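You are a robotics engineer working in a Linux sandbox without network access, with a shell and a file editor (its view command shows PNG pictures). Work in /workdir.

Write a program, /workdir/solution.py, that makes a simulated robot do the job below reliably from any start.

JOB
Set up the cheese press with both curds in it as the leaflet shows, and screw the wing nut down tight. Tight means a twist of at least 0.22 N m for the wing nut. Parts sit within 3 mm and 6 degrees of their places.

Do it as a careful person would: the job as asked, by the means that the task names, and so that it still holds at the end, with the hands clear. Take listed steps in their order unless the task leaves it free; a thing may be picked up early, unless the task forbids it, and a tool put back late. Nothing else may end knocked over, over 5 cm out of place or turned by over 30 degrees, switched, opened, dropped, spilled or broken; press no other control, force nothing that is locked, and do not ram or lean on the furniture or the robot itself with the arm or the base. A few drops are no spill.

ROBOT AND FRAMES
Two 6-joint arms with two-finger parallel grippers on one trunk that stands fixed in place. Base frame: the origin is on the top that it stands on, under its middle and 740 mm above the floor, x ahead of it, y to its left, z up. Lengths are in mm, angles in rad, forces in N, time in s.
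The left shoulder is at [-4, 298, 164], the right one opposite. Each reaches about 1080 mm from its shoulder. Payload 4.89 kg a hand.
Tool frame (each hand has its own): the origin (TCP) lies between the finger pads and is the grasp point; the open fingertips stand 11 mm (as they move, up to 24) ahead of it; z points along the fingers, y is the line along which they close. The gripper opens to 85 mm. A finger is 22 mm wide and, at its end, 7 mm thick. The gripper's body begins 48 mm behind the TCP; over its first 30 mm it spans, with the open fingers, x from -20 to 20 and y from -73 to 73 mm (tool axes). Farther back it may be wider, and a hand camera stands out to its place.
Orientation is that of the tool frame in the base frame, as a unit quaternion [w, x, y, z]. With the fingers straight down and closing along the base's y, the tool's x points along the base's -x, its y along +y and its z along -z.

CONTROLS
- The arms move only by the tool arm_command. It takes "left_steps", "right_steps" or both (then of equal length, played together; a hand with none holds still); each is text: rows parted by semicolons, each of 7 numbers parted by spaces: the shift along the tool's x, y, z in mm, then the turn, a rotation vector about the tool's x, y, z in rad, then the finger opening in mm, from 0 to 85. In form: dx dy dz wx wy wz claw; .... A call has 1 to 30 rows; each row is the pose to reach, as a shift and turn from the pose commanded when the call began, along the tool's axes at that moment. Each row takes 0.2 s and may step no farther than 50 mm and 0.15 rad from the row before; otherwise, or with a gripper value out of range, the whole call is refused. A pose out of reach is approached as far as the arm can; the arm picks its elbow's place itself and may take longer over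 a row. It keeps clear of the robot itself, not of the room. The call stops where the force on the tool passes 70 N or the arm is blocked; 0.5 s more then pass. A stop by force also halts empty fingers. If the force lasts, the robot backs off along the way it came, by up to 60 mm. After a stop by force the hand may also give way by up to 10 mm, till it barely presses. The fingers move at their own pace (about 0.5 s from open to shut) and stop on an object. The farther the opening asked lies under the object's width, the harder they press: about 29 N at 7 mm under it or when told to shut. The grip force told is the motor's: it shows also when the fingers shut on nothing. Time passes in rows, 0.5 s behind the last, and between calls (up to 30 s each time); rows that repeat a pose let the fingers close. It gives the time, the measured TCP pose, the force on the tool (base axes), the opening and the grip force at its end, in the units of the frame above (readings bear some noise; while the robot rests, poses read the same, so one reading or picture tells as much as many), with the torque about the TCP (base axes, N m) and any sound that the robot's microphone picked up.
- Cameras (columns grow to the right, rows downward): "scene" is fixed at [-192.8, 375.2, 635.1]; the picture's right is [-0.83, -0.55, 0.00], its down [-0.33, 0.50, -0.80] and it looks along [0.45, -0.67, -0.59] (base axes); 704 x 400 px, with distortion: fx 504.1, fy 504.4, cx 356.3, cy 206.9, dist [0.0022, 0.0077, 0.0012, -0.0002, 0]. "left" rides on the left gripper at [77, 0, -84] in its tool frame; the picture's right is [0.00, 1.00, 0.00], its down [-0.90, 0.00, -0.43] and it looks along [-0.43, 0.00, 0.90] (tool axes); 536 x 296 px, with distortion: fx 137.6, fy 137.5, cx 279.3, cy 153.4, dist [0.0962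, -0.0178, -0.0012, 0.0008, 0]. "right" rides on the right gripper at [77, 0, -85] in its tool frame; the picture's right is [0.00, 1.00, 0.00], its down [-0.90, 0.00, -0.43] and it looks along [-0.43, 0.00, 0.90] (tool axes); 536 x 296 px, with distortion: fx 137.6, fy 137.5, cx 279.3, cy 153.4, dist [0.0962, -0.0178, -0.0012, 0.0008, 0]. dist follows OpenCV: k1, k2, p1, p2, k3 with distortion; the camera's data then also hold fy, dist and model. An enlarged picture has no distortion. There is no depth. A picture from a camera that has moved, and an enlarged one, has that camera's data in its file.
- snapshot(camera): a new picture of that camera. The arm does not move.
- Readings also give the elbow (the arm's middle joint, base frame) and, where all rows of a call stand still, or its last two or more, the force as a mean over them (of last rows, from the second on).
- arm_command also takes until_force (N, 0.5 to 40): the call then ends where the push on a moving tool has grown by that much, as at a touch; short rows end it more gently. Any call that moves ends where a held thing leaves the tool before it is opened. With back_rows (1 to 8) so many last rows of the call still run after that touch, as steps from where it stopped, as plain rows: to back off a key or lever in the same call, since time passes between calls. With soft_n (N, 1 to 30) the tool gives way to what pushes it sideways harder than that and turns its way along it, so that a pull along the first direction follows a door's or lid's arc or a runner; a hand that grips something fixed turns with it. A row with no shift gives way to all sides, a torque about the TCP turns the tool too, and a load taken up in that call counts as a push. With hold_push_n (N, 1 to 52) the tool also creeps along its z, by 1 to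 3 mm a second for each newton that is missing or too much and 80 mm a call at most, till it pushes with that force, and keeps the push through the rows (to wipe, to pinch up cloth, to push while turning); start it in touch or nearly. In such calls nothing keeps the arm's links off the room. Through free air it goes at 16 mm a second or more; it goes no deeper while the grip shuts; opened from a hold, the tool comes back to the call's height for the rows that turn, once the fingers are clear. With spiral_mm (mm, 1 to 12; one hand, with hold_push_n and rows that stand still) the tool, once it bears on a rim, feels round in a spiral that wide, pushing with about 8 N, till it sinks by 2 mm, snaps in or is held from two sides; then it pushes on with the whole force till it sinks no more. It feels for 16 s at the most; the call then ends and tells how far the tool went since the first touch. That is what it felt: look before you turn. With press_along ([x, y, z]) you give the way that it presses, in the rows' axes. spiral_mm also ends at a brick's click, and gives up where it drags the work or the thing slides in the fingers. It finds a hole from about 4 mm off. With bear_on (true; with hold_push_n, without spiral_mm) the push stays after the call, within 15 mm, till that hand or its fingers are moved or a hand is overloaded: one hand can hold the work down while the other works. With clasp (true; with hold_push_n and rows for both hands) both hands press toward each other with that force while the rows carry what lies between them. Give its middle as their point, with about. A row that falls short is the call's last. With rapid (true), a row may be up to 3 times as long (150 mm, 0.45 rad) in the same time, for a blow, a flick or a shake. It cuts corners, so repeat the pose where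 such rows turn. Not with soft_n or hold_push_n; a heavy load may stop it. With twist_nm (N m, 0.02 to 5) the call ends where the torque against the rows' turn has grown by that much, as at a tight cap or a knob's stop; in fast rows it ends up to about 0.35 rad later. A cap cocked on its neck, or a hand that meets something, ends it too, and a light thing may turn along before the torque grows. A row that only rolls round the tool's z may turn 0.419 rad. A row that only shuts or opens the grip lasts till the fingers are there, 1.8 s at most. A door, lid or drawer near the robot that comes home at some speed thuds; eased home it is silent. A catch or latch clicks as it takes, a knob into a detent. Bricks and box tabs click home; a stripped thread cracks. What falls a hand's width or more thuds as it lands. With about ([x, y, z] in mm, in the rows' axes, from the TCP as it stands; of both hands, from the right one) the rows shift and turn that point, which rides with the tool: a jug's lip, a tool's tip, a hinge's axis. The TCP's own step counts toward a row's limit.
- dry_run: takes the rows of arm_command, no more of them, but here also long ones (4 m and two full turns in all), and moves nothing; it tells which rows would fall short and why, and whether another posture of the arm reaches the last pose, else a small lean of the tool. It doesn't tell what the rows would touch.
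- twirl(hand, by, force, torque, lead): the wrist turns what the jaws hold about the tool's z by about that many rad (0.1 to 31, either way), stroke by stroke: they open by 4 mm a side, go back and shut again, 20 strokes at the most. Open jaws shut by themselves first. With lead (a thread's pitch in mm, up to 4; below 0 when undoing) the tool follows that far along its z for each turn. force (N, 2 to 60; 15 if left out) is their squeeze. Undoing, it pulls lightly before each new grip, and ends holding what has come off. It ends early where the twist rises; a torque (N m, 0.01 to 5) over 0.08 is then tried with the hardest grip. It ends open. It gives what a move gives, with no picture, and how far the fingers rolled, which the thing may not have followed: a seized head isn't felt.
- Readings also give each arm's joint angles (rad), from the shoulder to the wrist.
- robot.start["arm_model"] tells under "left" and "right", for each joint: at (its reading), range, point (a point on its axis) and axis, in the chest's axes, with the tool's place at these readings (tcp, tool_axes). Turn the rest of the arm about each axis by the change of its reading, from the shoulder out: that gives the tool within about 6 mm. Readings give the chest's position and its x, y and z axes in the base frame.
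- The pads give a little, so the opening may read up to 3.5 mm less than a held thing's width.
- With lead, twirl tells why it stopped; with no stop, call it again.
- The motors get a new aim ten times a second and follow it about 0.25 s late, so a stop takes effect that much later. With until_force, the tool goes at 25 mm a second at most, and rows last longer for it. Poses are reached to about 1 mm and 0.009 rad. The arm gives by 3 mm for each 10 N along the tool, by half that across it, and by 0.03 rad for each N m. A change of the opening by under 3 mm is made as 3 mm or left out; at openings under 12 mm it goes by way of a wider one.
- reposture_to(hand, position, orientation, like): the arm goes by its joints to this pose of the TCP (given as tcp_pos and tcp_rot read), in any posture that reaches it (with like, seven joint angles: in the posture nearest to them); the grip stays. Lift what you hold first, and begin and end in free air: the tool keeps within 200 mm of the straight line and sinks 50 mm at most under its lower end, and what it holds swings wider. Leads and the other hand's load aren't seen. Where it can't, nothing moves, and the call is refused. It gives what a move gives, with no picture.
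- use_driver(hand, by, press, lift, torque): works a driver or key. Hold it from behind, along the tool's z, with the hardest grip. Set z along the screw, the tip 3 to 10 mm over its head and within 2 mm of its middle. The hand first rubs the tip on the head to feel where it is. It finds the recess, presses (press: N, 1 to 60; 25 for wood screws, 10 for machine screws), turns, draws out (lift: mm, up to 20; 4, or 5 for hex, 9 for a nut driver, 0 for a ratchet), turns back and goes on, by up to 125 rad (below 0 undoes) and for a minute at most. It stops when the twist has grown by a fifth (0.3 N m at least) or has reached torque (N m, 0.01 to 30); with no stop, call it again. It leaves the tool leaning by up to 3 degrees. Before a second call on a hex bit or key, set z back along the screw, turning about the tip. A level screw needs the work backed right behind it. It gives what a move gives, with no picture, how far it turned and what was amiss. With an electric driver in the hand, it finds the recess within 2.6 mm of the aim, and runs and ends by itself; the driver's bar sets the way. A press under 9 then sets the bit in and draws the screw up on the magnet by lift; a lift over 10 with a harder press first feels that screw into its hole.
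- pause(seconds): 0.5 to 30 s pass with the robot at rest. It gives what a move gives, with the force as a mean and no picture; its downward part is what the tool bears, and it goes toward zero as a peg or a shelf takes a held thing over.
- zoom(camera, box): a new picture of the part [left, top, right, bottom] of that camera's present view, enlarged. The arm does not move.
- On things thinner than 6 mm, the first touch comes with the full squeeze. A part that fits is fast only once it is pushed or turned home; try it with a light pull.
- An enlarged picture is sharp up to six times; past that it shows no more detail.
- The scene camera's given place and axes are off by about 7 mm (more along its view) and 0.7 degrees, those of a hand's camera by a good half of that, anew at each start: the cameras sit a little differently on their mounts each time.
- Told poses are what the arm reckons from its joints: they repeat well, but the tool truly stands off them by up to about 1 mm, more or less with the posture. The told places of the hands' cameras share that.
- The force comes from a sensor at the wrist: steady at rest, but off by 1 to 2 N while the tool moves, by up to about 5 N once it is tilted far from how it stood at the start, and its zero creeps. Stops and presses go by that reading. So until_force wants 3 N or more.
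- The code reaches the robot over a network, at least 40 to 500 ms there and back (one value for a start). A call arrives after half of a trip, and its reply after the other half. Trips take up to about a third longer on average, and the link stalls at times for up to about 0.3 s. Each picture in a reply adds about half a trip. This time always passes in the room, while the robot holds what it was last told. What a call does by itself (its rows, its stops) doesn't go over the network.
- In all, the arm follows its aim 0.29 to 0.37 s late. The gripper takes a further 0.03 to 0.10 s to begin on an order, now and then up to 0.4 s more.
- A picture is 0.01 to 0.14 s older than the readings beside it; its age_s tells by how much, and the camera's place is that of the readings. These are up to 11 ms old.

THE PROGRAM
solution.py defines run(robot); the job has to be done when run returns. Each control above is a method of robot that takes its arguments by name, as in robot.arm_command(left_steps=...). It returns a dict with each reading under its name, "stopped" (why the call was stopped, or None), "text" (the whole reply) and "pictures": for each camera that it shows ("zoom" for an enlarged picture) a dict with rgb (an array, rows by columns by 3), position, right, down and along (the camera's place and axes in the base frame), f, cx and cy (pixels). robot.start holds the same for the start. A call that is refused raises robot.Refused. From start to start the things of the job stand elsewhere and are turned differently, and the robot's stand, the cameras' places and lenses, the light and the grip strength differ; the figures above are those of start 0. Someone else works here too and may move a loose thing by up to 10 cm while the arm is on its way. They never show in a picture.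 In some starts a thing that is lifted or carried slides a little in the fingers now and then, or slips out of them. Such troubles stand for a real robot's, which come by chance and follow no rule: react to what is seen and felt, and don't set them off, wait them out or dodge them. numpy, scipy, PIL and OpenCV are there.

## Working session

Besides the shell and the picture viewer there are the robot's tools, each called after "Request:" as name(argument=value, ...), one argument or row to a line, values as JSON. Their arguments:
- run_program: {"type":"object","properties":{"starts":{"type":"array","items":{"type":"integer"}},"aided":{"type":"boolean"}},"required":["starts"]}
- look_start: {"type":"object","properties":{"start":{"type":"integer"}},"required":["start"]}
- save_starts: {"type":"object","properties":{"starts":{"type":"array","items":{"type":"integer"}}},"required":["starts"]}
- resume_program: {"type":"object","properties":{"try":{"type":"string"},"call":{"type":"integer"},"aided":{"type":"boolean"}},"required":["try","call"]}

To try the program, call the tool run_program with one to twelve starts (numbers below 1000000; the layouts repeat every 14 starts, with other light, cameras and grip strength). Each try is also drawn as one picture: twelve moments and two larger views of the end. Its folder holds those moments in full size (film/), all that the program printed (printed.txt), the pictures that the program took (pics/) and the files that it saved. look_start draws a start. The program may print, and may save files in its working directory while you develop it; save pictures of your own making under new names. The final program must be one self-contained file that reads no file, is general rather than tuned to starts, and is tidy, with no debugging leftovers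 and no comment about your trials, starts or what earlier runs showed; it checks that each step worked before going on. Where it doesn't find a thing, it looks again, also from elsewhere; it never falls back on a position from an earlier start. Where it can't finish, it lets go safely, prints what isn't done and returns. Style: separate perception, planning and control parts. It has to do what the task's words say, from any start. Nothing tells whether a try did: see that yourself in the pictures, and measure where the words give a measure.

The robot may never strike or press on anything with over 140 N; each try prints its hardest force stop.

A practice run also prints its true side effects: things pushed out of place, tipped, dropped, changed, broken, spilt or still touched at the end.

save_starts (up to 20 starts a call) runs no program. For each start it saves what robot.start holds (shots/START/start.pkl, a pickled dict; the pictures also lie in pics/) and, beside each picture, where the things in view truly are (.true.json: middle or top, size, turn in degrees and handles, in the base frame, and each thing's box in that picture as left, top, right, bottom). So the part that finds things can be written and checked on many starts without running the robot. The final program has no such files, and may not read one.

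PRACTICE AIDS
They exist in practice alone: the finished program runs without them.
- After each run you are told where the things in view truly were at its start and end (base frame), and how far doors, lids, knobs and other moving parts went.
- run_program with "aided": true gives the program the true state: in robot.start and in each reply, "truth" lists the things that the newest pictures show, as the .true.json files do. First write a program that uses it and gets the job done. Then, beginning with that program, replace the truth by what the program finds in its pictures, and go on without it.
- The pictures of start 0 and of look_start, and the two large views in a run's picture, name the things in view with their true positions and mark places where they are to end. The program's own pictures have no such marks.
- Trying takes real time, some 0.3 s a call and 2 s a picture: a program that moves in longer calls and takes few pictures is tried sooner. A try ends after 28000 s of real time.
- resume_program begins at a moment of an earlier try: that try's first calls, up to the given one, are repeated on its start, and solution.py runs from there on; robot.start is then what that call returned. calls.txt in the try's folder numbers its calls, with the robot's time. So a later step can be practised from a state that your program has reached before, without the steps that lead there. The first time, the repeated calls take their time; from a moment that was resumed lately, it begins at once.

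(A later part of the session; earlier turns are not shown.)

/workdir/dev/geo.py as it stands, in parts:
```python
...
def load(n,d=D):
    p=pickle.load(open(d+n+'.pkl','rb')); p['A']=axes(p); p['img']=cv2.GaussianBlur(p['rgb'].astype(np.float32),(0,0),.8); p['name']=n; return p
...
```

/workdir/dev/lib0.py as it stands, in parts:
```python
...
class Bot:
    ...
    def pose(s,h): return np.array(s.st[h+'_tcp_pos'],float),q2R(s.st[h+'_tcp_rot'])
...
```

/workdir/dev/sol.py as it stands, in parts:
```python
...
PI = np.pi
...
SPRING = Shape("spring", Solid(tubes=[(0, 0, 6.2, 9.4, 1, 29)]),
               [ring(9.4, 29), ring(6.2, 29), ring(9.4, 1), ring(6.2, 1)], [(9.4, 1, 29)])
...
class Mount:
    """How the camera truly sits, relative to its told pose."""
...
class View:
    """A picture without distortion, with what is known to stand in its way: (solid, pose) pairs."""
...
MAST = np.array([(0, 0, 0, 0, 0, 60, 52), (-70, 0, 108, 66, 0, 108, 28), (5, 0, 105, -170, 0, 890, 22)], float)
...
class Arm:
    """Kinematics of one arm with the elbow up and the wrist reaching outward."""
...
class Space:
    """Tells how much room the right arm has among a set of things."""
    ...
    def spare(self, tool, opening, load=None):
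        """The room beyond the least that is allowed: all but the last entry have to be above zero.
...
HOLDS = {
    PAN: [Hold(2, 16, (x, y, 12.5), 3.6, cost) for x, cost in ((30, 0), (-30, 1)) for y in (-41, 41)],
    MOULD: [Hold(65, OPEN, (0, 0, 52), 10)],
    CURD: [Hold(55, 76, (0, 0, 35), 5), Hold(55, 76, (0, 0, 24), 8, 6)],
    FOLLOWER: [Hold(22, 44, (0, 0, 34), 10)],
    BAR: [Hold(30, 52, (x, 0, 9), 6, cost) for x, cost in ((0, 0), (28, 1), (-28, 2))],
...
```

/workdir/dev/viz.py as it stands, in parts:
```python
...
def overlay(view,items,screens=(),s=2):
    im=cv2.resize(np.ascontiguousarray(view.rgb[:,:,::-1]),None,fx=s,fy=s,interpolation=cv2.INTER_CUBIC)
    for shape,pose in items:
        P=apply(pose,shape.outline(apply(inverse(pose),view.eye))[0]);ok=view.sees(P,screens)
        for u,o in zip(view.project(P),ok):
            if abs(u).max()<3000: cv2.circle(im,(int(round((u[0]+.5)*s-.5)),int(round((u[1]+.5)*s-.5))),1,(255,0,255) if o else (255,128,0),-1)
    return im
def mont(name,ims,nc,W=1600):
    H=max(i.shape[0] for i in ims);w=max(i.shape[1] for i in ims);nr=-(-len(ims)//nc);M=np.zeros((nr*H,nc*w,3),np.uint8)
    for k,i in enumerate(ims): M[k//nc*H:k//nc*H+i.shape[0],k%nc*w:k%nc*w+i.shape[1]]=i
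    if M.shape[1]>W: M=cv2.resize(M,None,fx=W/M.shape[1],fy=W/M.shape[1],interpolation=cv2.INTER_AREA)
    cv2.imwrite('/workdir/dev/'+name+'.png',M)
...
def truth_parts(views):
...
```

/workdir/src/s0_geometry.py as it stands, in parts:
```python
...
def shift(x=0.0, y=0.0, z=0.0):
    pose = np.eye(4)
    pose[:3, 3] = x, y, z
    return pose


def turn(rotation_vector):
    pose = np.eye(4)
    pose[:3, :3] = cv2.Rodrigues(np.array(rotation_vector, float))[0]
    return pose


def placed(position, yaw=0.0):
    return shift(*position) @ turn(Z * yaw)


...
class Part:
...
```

```bash
cd /workdir; cat dev/mk.py dev/viz.py dev/rec.py dev/t2.py dev/t3.py dev/lib0.py; cat solution.py; ls shots/0 shots/0/pics; cat shots/0/pics/*scene.true.json | head -80
```

```text
import sys,glob
src=''.join(open(f).read() for f in sorted(glob.glob('/workdir/src/s*.py')))
open('/workdir/dev/sol.py','w').write(src)
import sys; sys.path.insert(0,'/workdir/dev')
from sol import *
import pickle,glob,time
np.set_printoptions(precision=2,suppress=True,linewidth=170)
def overlay(view,items,screens=(),s=2):
    im=cv2.resize(np.ascontiguousarray(view.rgb[:,:,::-1]),None,fx=s,fy=s,interpolation=cv2.INTER_CUBIC)
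    for shape,pose in items:
        P=apply(pose,shape.outline(apply(inverse(pose),view.eye))[0]);ok=view.sees(P,screens)
        for u,o in zip(view.project(P),ok):
            if abs(u).max()<3000: cv2.circle(im,(int(round((u[0]+.5)*s-.5)),int(round((u[1]+.5)*s-.5))),1,(255,0,255) if o else (255,128,0),-1)
    return im
def mont(name,ims,nc,W=1600):
    H=max(i.shape[0] for i in ims);w=max(i.shape[1] for i in ims);nr=-(-len(ims)//nc);M=np.zeros((nr*H,nc*w,3),np.uint8)
    for k,i in enumerate(ims): M[k//nc*H:k//nc*H+i.shape[0],k%nc*w:k%nc*w+i.shape[1]]=i
    if M.shape[1]>W: M=cv2.resize(M,None,fx=W/M.shape[1],fy=W/M.shape[1],interpolation=cv2.INTER_AREA)
    cv2.imwrite('/workdir/dev/'+name+'.png',M)
def ps(T): return '[%.2f %.2f %.2f] yaw %.2f lean %.2f'%(*T[:3,3],np.degrees(yaw_of(T)),np.degrees(lean_of(T)))
NAMES={s.name:s for s in(PRESS,PAN,MOULD,CURD,FOLLOWER,BAR,SPRING,WASHER,NUT)}
def truth_parts(views):
    out={}
    for v in views:
        for t in v['truth'] or []:
            if t['name'] in NAMES:
                k=[k for k in out if k[0]==t['name'] and length(np.array(k[1])-t['centre'])<8]
                out[k[0] if k else (t['name'],tuple(t['centre']))]=t
    return [(NAMES[t['name']],placed([*t['centre'][:2],t['centre'][2]-t['size'][2]/2],np.radians(t['yaw'])),t) for t in out.values()]
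"""dev-only recording wrapper"""
import pickle,numpy as np,time
class Rec:
    def __init__(s,robot,verbose=False):
        s.r=robot;s.start=robot.start;s.Refused=robot.Refused;s.n=0;s.truth={};s.t=robot.start.get('t',0);s.verbose=verbose
        s.f=open('calls.pkl','wb');pickle.dump(('start',{},robot.start),s.f)
    def __getattr__(s,name):
        def call(**kw):
            r=getattr(s.r,name)(**kw);s.n+=1;s.last=r;s.t=r.get('t',s.t)
            pickle.dump((name,kw,{k:(v if k!='pictures' else {c:{a:b for a,b in p.items() if a!='rgb'} for c,p in v.items()}) for k,v in r.items()}),s.f);s.f.flush()
            extra={k:v for k,v in r.items() if k not in('pictures','text','truth','stopped','t') and not k.startswith(('left','right','chest'))}
            if r.get('stopped') or extra: print('   #%d t=%.0f %s STOP %s %s'%(s.n,s.t,name,r.get('stopped'),extra or ''))
            if s.verbose and 'right_tcp_pos' in r: print('   #%d'%s.n,name,{k:v for k,v in kw.items() if 'steps' not in k},r['right_tcp_pos'],'F',r['right_force'],'T',r['right_wrist_torque'],'w',r['right_grip_width'],r['right_grip_force'])
            return r
        return call
from viz import *
for f in sorted(glob.glob('/workdir/runs/00[56]*/survey.pkl')):
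    d=pickle.load(open(f,'rb'));m=Mount();V=[View(p,m) for p in d['views']]
    parts=[(s,p) for s,p,t in truth_parts(d['views']) if t['tilt']==0]
    t=time.time();poses,q=calibrate(m,V,[x for x in parts if x[0] in(PRESS,PAN,MOULD,BAR)]);print(f,m.error[:3,3],rotation_of(m.error)*1000,round(q,2),round(time.time()-t,1),[round(v.grain,4) for v in V[:3]])
    for s,p in parts:
        t=time.time();r,q=fit(s,shift(2,-2,0)@p,V,[3,3,2,0,0,.03 if s.period else 0]);print('   ',s.name,(r-p)[:3,3],round(np.degrees(wrapped(yaw_of(r)-yaw_of(p))),1),round(q,2),round(time.time()-t,2))
from viz import *
print(CAMERA)
for f in sorted(glob.glob('/workdir/runs/00[56]*/survey.pkl')):
    d=pickle.load(open(f,'rb'));arm=Arm(d['start'],'right');print(f)
    parts=[Part(s,p if t['tilt']<45 else placed([*t['centre'][:2],9.4],np.radians(t['yaw']))@turn(Y*PI/2)@shift(z=-15)) for s,p,t in truth_parts(d['views'])]
    for p in parts:
        if p.shape is PRESS: continue
        sp=Space(arm,MAST,np.vstack([o.cloud for o in parts if o is not p]),np.zeros((0,3)));t=time.time()
        for tilt,hold in itertools.product(TILTS,HOLDS[p.shape]):
            w=ways_to_take(sp,p,hold,tilt)
            if w: break
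        if tilt or not w: print('  ',p.shape.name,p.pose[:2,3],'r',length(p.pose[:2,3]-[60,-420]).round(),tilt,hold.bite,len(w),w and (round(w[0][0],1),sp.spare(w[0][1],hold.opening).round()),round(time.time()-t,2))
import numpy as np, cv2, pickle, time
from scipy.spatial.transform import Rotation as Rot
np.set_printoptions(precision=2,suppress=True,linewidth=160)
def q2R(q): return Rot.from_quat([q[1],q[2],q[3],q[0]]).as_matrix()
def R2q(R):
    x,y,z,w=Rot.from_matrix(R).as_quat(); return [w,x,y,z]
def rv(v): return Rot.from_rotvec(v).as_matrix()
def down(yaw,tilt=0,roll=0):
    """camera looks along azimuth yaw; tilt>0 raises the fingers toward that azimuth"""
    return rv([0,0,yaw])@np.diag([-1.,1,-1])@rv([0,-tilt,0])@rv([roll,0,0])
def fk(q,hand='right'):
    q1,q2,_,q3,q4,q5,q6=q
    e=np.array([np.cos(q1),np.sin(q1),0]);n=np.array([-np.sin(q1),np.cos(q1),0]);z=np.array([0,0,1.])
    S=np.array([60,-420,164.])
    E=S+7*n+425*(np.sin(q2)*e+np.cos(q2)*z)
    W1=E+392*(np.sin(q2+q3)*e+np.cos(q2+q3)*z)
    R=rv([0,0,q1])@rv([0,q2+q3-q4,0])
    W=W1+127*n+100*R[:,0]
    R=R@rv([np.pi/2-q5,0,0])@np.diag([-1.,1,-1])@rv([0,0,q6])
    p=W+242*R[:,2]
    if hand=='left':
        M=np.diag([1,-1,1.]); p=M@p; R=M@R@M
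    return p,R
class Bot:
    def __init__(s,robot):
        s.r=robot; s.st=dict(robot.start); s.claw={h:min(85,s.st[h+'_grip_width']) for h in('left','right')}; s.n=0; s.truth={}
        s.log=[]
    def up(s,r):
        s.st.update({k:v for k,v in r.items() if k!='pictures'}); s.log.append({k:v for k,v in r.items() if k!='pictures'}); return r
    def pose(s,h): return np.array(s.st[h+'_tcp_pos'],float),q2R(s.st[h+'_tcp_rot'])
    def path(s,h,poses,claw=None,step=40,ang=.12,hold=0,**kw):
        p,R=s.pose(h); seq=[]
        for p1,R1 in poses:
            p1=np.array(p1,float); R1=R if R1 is None else R1
            w=Rot.from_matrix(R.T@R1).as_rotvec()
            n=max(1,int(np.ceil(max(np.linalg.norm(p1-p)/step,np.linalg.norm(w)/ang))))
            for k in range(1,n+1): seq.append((p+(p1-p)*k/n,R@rv(w*k/n)))
            p,R=p1,R1
        seq+=[seq[-1]]*hold
        if claw is not None: s.claw[h]=claw
        while seq:
            p0,R0=s.pose(h); ch=seq[:20]; seq=seq[20:]
            rows=';'.join(' '.join('%.4f'%v for v in [*(R0.T@(p-p0)),*Rot.from_matrix(R0.T@R).as_rotvec(),s.claw[h]]) for p,R in ch)
            r=s.up(s.r.arm_command(**{h+'_steps':rows},**kw))
            if r['stopped']: print('STOP',r['stopped']); break
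        return r
    def go(s,h,p,R=None,**kw): return s.path(h,[(p,R)],**kw)
    def rel(s,h,d,**kw): return s.go(h,s.pose(h)[0]+np.array(d,float),None,**kw)
    def grip(s,h,w,n=1):
        s.claw[h]=w
        return s.up(s.r.arm_command(**{h+'_steps':';'.join(['0 0 0 0 0 0 %.2f'%w]*n)}))
    def show(s,h,tag=''):
        p,R=s.pose(h); print(tag,'t',s.st['t'],p,'z',R[:,2],'F',s.st[h+'_force'],'T',s.st[h+'_wrist_torque'],'w',s.st[h+'_grip_width'],s.st[h+'_grip_force'],'q',s.st[h+'_joint angles'])
    def save(s,name,r,key):
        p=dict(r['pictures'][key]); p['st']={k:v for k,v in s.st.items() if k not in('pictures','arm_model')}; p['truth']=r.get('truth')
        pickle.dump(p,open(name+'.pkl','wb')); cv2.imwrite(name+'.png',p['rgb'][:,:,::-1]); return p
    def snap(s,cam,name): return s.save(name,s.up(s.r.snapshot(camera=cam)),cam)
    def cam(s,h):
        p,R=s.pose(h); return p+R@[77,0,-84.5],R@np.array([[0,1,0],[-.903,0,-.43],[-.43,0,.903]]).T
    def zoom(s,cam,name,P,half=45):
        if cam=='scene':
            c=s.r.start['pictures']['scene']; C=c['position']; A=np.array([c['right'],c['down'],c['along']]).T; f,cx,cy=c['f'],c['cx'],c['cy']; k1=k2=0; W,H=704,400
        else:
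            C,A=s.cam(cam); f,cx,cy,k1,k2=137.6,279.3,153.4,.096,-.018; W,H=536,296
        v=A.T@(np.array(P)-C); x=v[:2]/v[2]; r2=x@x; x=x*(1+k1*r2+k2*r2*r2)*f+[cx,cy]
        hy=half*H/W
        x=np.clip(x,[half,hy],[W-half,H-hy])
        return s.save(name,s.up(s.r.zoom(camera=cam,box=[int(x[0]-half),int(x[1]-hy),int(x[0]+half),int(x[1]+hy)])),'zoom')
    def lookat(s,h,P,yaw,dist,tilt=0,**kw):
        R=down(yaw,tilt); a=R@[-.43,0,.903]
        return s.go(h,np.array(P)-a*dist-R@[77,0,-84.5],R,**kw)
import sys; sys.path.insert(0,'/workdir/dev')
from lib0 import *
import sol
from sol import *
def T_of(b,h):
    p,R=b.pose(h);T=np.eye(4);T[:3,:3]=R;T[:3,3]=p;return T
def jmove(b,a,h,T,hold=2):
    q0=a.solve(T_of(b,h));q1=a.solve(T)
    n=int(np.ceil(max(abs(q1-q0).max()/.1,1)))
    Ts=[a.tool(q0+(q1-q0)*k/n) for k in range(1,n+1)]
    return b.path(h,[(t[:3,3],t[:3,:3]) for t in Ts],step=48,ang=.14,hold=hold)
def run(robot):
    b=Bot(robot); h='right'; a=sol.Arm(robot.start,h); al=sol.Arm(robot.start,'left')
    for k in('left','right'):
        p=b.pose(k)[0]; b.go(k,[p[0],p[1],380])
    jmove(b,al,'left',sol.tool_down([380,650,420],.5))
    jmove(b,a,h,tool_down([450,-300,380],0))
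    G=gripper(50).surface(12); rng=np.random.default_rng(0); out=[]
    def gaps(T):
        q=a.solve(T)
        if q is None: return None
        c=a.capsules(q); P=apply(T,G); p,r=beads(c[5:]); p2,r2=beads(c[1:])
        return np.array([capsule_distance(P,c[:3]).min(),capsule_distance(P,c[4:5]).min(),(capsule_distance(p,c[:3])-r).min(),capsule_distance(P,MAST).min(),(capsule_distance(p2,MAST)-r2).min(),P[:,2].min()+30])
    T0=T_of(b,h); q0=a.solve(T0)
    while len(out)<240:
        if len(out)<160:
            r=rng.uniform(115,260);az=rng.uniform(-1.3,1.6);p=[60+r*np.cos(az),-420+r*np.sin(az),rng.uniform(25,200)]
        else: p=[rng.uniform(0,200),rng.uniform(-200,150),rng.uniform(25,300)]
        T=tool_down(p,rng.uniform(-PI,PI),rng.choice([0,0,.3,-.3,.6,-.6,.8]));g=gaps(T)
        if g is None or not -10<g.min()<45 or g[5]<31: continue
        q1=a.solve(T); U=T@shift(z=-60)
        if gaps(U) is None or gaps(U).min()<g.min(): continue
        qu=a.solve(U); Ts=[a.tool(q0+(qu-q0)*k/12) for k in range(1,13)]
        if min(gaps(t).min() if gaps(t) is not None else -99 for t in Ts)<g.min()-.1: continue
        Ts+=[T@shift(z=-30),T]
        rows=';'.join(' '.join('%.4f'%v for v in [*(inverse(T0)@t)[:3,3],*rotation_of(inverse(T0)@t),50]) for t in Ts)
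        try: txt=robot.dry_run(right_steps=rows)['text']
        except robot.Refused as e: txt='REF '+str(e)
        out.append((T,g,q1,txt))
    pickle.dump(out,open('dry.pkl','wb'))
shots/0:
pics
start.pkl

shots/0/pics:
000_left.json
000_left.png
000_left.true.json
000_right.json
000_right.png
000_right.true.json
000_scene.json
000_scene.png
000_scene.true.json
{"time_s": 0.0, "things": [{"name": "press base", "centre": [389.0, -191.0, 90.0], "size": [220.0, 110.0, 180.0], "yaw": -82.0, "tilt": 0, "foot_top_z": [0.0, 180.0], "box": [215, 148, 324, 268]}, {"name": "whey pan", "centre": [248.0, -187.0, 8.0], "size": [188.0, 84.0, 16.0], "yaw": 84.0, "tilt": 0, "foot_top_z": [0.0, 16.0], "box": [275, 216, 377, 293]}, {"name": "cheese mould", "centre": [420.0, 93.0, 31.0], "size": [65.0, 65.0, 62.0], "yaw": -56.0, "tilt": 0, "foot_top_z": [0.0, 62.0]}, {"name": "curd", "centre": [269.0, -15.0, 21.0], "size": [55.0, 55.0, 42.0], "yaw": 11.0, "tilt": 0, "foot_top_z": [0.0, 42.0], "box": [237, 279, 274, 319]}, {"name": "follower", "centre": [161.0, -344.0, 27.0], "size": [57.0, 57.0, 54.0], "yaw": 130.0, "tilt": 0, "foot_top_z": [0.0, 54.0], "box": [395, 205, 425, 236]}, {"name": "cheese mould", "centre": [152.0, 32.0, 31.0], "size": [65.0, 65.0, 62.0], "yaw": -52.0, "tilt": 0, "foot_top_z": [0.0, 62.0], "box": [267, 315, 315, 378]}, {"name": "curd", "centre": [553.0, 82.0, 21.0], "size": [55.0, 55.0, 42.0], "yaw": 159.0, "tilt": 0, "foot_top_z": [0.0, 42.0]}, {"name": "follower", "centre": [326.0, -357.0, 27.0], "size": [57.0, 57.0, 54.0], "yaw": -87.0, "tilt": 0, "foot_top_z": [0.0, 54.0], "box": [333, 176, 360, 204]}, {"name": "crossbar", "centre": [279.0, -443.0, 8.0], "size": [160.0, 30.0, 16.0], "yaw": 18.0, "tilt": 0, "foot_top_z": [0.0, 16.0], "box": [350, 171, 422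, 195]}, {"name": "spring", "centre": [229.0, -327.0, 15.0], "size": [20.0, 19.0, 30.0], "yaw": -24.0, "tilt": 0, "foot_top_z": [0.0, 30.0], "box": [372, 205, 382, 222]}, {"name": "washer", "centre": [457.0, -353.0, 22.0], "size": [28.0, 27.0, 4.0], "yaw": -89.0, "tilt": 0, "foot_top_z": [20.0, 24.0], "box": [291, 167, 304, 175]}, {"name": "wing nut", "centre": [141.0, -262.0, 11.0], "size": [44.0, 18.0, 22.0], "yaw": -98.0, "tilt": 0, "foot_top_z": [0.0, 22.0], "box": [390, 240, 406, 257]}, {"name": "cheese pressing frame leaflet", "centre": [606.0, -251.0, 133.0], "size": [420.0, 193.0, 265.0], "yaw": -89.0, "tilt": 0, "foot_top_z": [0.0, 265.0], "box": [156, 33, 309, 239]}, {"name": "curd slate", "centre": [398.0, -7.0, 4.0], "size": [72.0, 156.0, 8.0], "yaw": -90.0, "tilt": 0, "foot_top_z": [0.0, 8.0], "box": [185, 249, 245, 310]}, {"name": "airlock", "centre": [423.0, 215.0, 43.0], "size": [32.0, 32.0, 70.0], "yaw": -90.0, "tilt": 0, "foot_top_z": [8.0, 78.0], "box": [43, 318, 68, 354]}, {"name": "airlock", "centre": [368.0, 215.0, 43.0], "size": [32.0, 32.0, 70.0], "yaw": -90.0, "tilt": 0, "foot_top_z": [8.0, 78.0]}]}
```

View /workdir/start0/pics/000_scene.png

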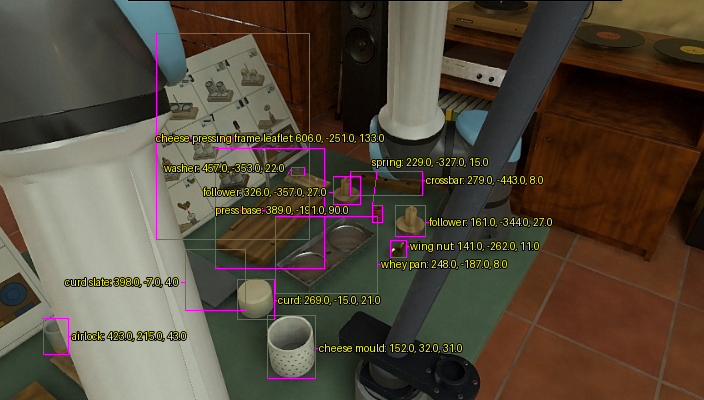

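```bash
cd /workdir/dev; python3 mk.py; cat > t4.py <<'E'
from viz import *
import sys
d=pickle.load(open(sys.argv[1],'rb'))
mont('a',[np.ascontiguousarray(p['rgb'][:,:,::-1]) for p in d['views']],3)
for s,p,t in truth_parts(d['views']): print(t)
E
python3 t4.py ../runs/006_start24/survey.pkl
```

```text
{'name': 'press base', 'centre': [411.0, -253.0, 90.0], 'size': [220.0, 110.0, 180.0], 'yaw': -102.0, 'tilt': 0, 'foot_top_z': [0.0, 180.0]}
{'name': 'whey pan', 'centre': [245.0, -231.0, 8.0], 'size': [188.0, 84.0, 16.0], 'yaw': -99.0, 'tilt': 0, 'foot_top_z': [0.0, 16.0]}
{'name': 'cheese mould', 'centre': [130.0, 14.0, 31.0], 'size': [65.0, 65.0, 62.0], 'yaw': 164.0, 'tilt': 0, 'foot_top_z': [0.0, 62.0]}
{'name': 'curd', 'centre': [238.0, -82.0, 21.0], 'size': [55.0, 55.0, 42.0], 'yaw': -178.0, 'tilt': 0, 'foot_top_z': [0.0, 42.0]}
{'name': 'follower', 'centre': [135.0, -257.0, 27.0], 'size': [57.0, 57.0, 54.0], 'yaw': -28.0, 'tilt': 0, 'foot_top_z': [0.0, 54.0]}
{'name': 'cheese mould', 'centre': [309.0, 73.0, 31.0], 'size': [65.0, 65.0, 62.0], 'yaw': -27.0, 'tilt': 0, 'foot_top_z': [0.0, 62.0]}
{'name': 'curd', 'centre': [574.0, -3.0, 21.0], 'size': [55.0, 55.0, 42.0], 'yaw': -53.0, 'tilt': 0, 'foot_top_z': [0.0, 42.0]}
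{'name': 'follower', 'centre': [189.0, -409.0, 27.0], 'size': [57.0, 57.0, 54.0], 'yaw': 131.0, 'tilt': 0, 'foot_top_z': [0.0, 54.0]}
{'name': 'crossbar', 'centre': [354.0, -516.0, 8.0], 'size': [160.0, 30.0, 16.0], 'yaw': -2.0, 'tilt': 0, 'foot_top_z': [0.0, 16.0]}
{'name': 'spring', 'centre': [321.0, -469.0, 9.0], 'size': [20.0, 19.0, 30.0], 'yaw': 156.0, 'tilt': 90, 'foot_top_z': [-4.0, 23.0]}
{'name': 'washer', 'centre': [393.0, -423.0, 22.0], 'size': [28.0, 27.0, 4.0], 'yaw': -92.0, 'tilt': 0, 'foot_top_z': [20.0, 24.0]}
{'name': 'wing nut', 'centre': [152.0, -514.0, 11.0], 'size': [44.0, 18.0, 22.0], 'yaw': 144.0, 'tilt': 0, 'foot_top_z': [0.0, 22.0]}
```

View /workdir/dev/a.png

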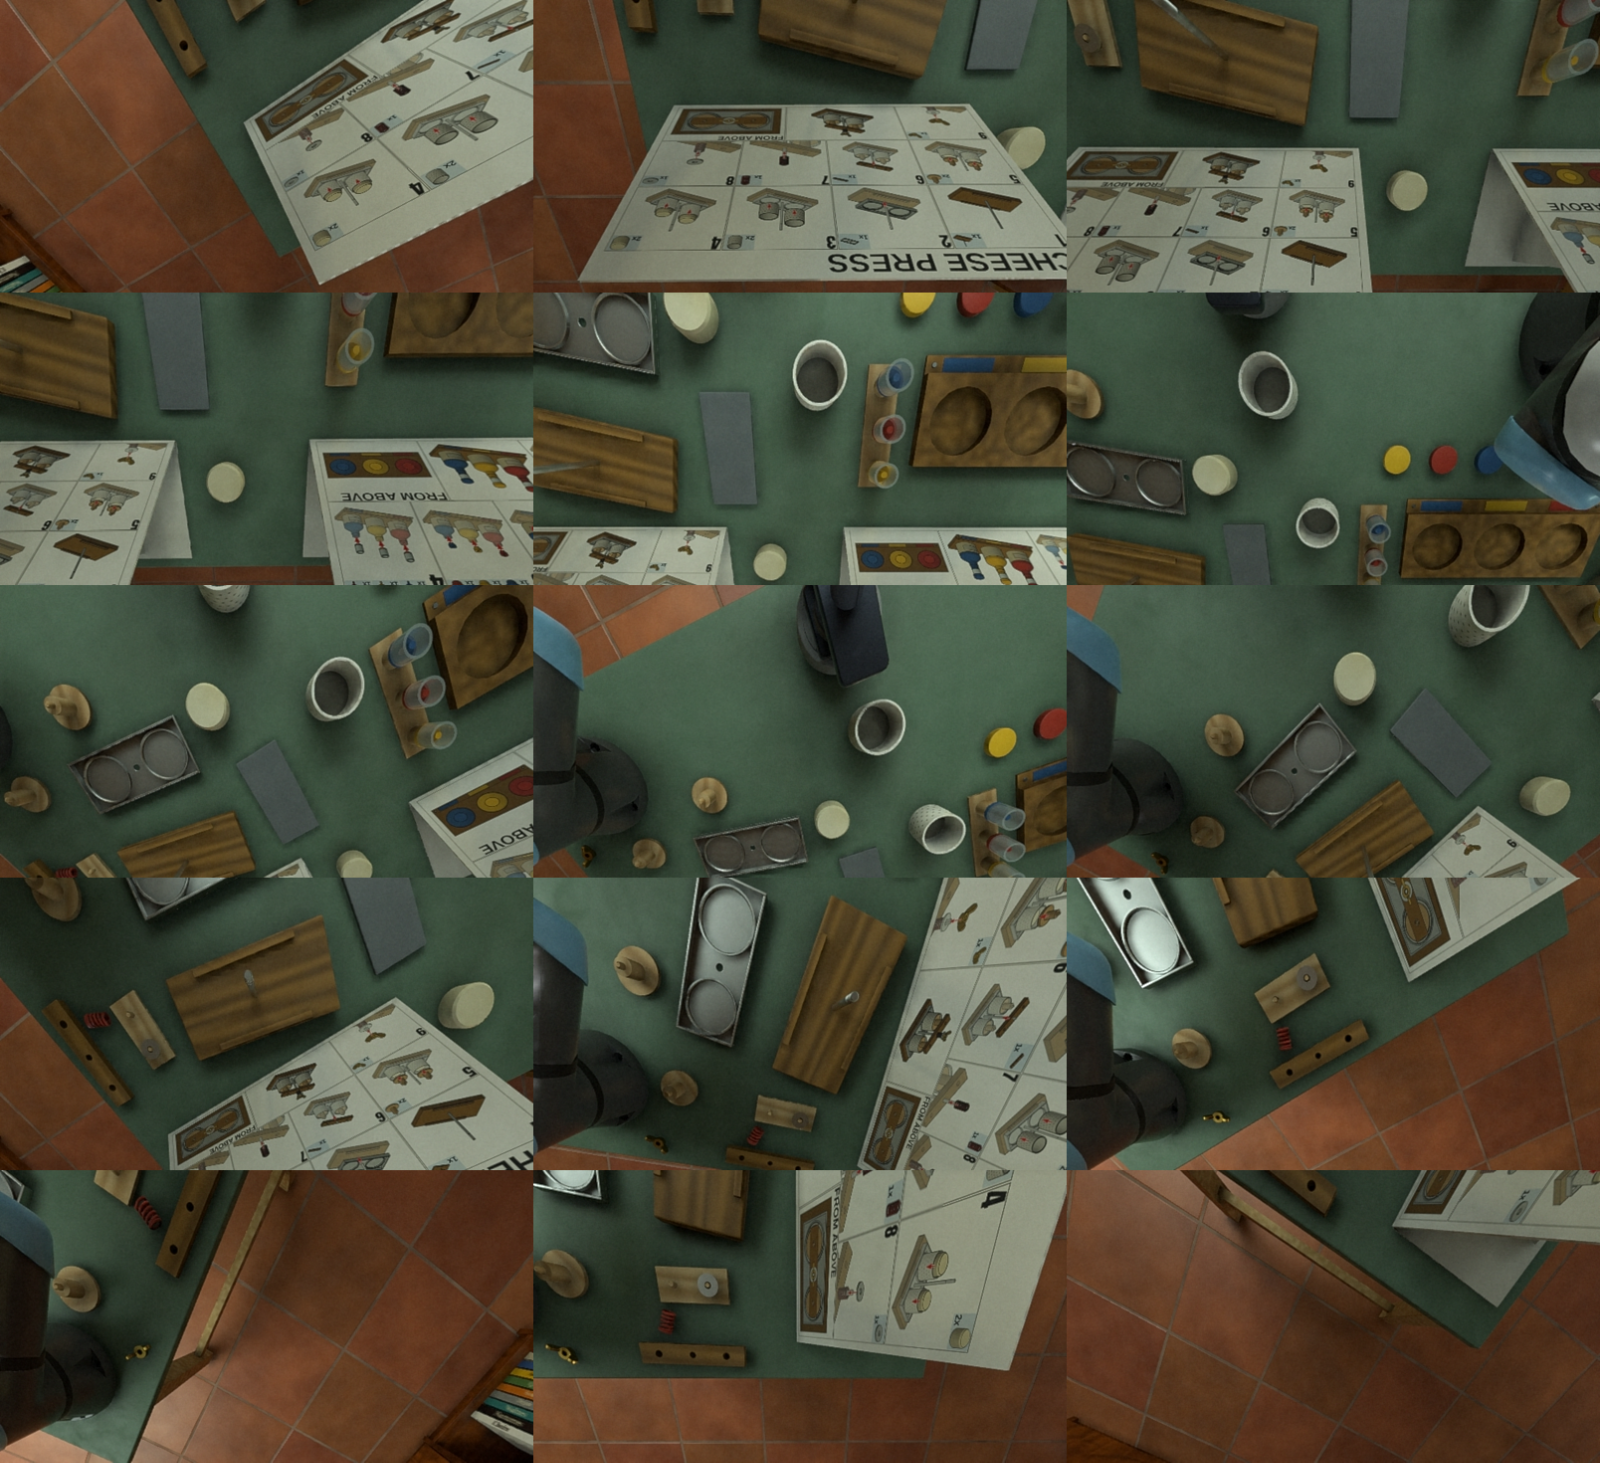

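```bash
cd /workdir/dev; cat > t5.py <<'E'
from viz import *
d=pickle.load(open('../runs/006_start24/survey.pkl','rb'));arm=Arm(d['start'],'right')
parts=[Part(s,p if t['tilt']<45 else placed([*t['centre'][:2],9.4],np.radians(t['yaw']))@turn(Y*PI/2)@shift(z=-15)) for s,p,t in truth_parts(d['views'])]
p=[p for p in parts if p.shape is SPRING][0]
V=[View(v,Mount()) for v in d['views']]
mont('a',[overlay(V[k],[(p.shape,p.pose)]) for k in (11,12)],2)
sp=Space(arm,MAST,np.vstack([o.cloud for o in parts if o is not p]),np.zeros((0,3)))
for hold in HOLDS[SPRING][1:]:
  for tilt in (.65,-.65,.8,-.8,-.95,.95):
    for spin in (0,PI):
        tool=p.pose@hold.tool(tilt,spin)
        if tool[2,2]<-.5: print(hold.bite,tilt,spin,tool[:3,2],sp.spare(tool,hold.opening))
print(d['start']['arm_model']['right']['range'])
E
python3 t5.py
```

```text
3 0.65 0 [ 0.73 -0.32 -0.61] [-100. -100. -100. -100. -100. -100. -100. -100.]
3 -0.65 3.141592653589793 [ 0.73 -0.32 -0.61] [-100. -100. -100. -100. -100. -100. -100. -100.]
3 0.8 0 [ 0.64 -0.28 -0.72] [-100. -100. -100. -100. -100. -100. -100. -100.]
3 -0.8 3.141592653589793 [ 0.64 -0.28 -0.72] [-100. -100. -100. -100. -100. -100. -100. -100.]
3 -0.95 3.141592653589793 [ 0.53 -0.24 -0.81] [-100. -100. -100. -100. -100. -100. -100. -100.]
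3 0.95 0 [ 0.53 -0.24 -0.81] [-100. -100. -100. -100. -100. -100. -100. -100.]
0 0.65 0 [ 0.73 -0.32 -0.61] [-100. -100. -100. -100. -100. -100. -100. -100.]
0 -0.65 3.141592653589793 [ 0.73 -0.32 -0.61] [-100. -100. -100. -100. -100. -100. -100. -100.]
0 0.8 0 [ 0.64 -0.28 -0.72] [-100. -100. -100. -100. -100. -100. -100. -100.]
0 -0.8 3.141592653589793 [ 0.64 -0.28 -0.72] [-100. -100. -100. -100. -100. -100. -100. -100.]
0 -0.95 3.141592653589793 [ 0.53 -0.24 -0.81] [-100. -100. -100. -100. -100. -100. -100. -100.]
0 0.95 0 [ 0.53 -0.24 -0.81] [-100. -100. -100. -100. -100. -100. -100. -100.]
[[-2.96706, 2.96706], [-1.65806, 1.95477], [0.0, 0.0], [0.03491, 2.86234], [-1.15192, 4.76475], [-2.96706, 2.96706], [-3.05433, 3.05433]]
```

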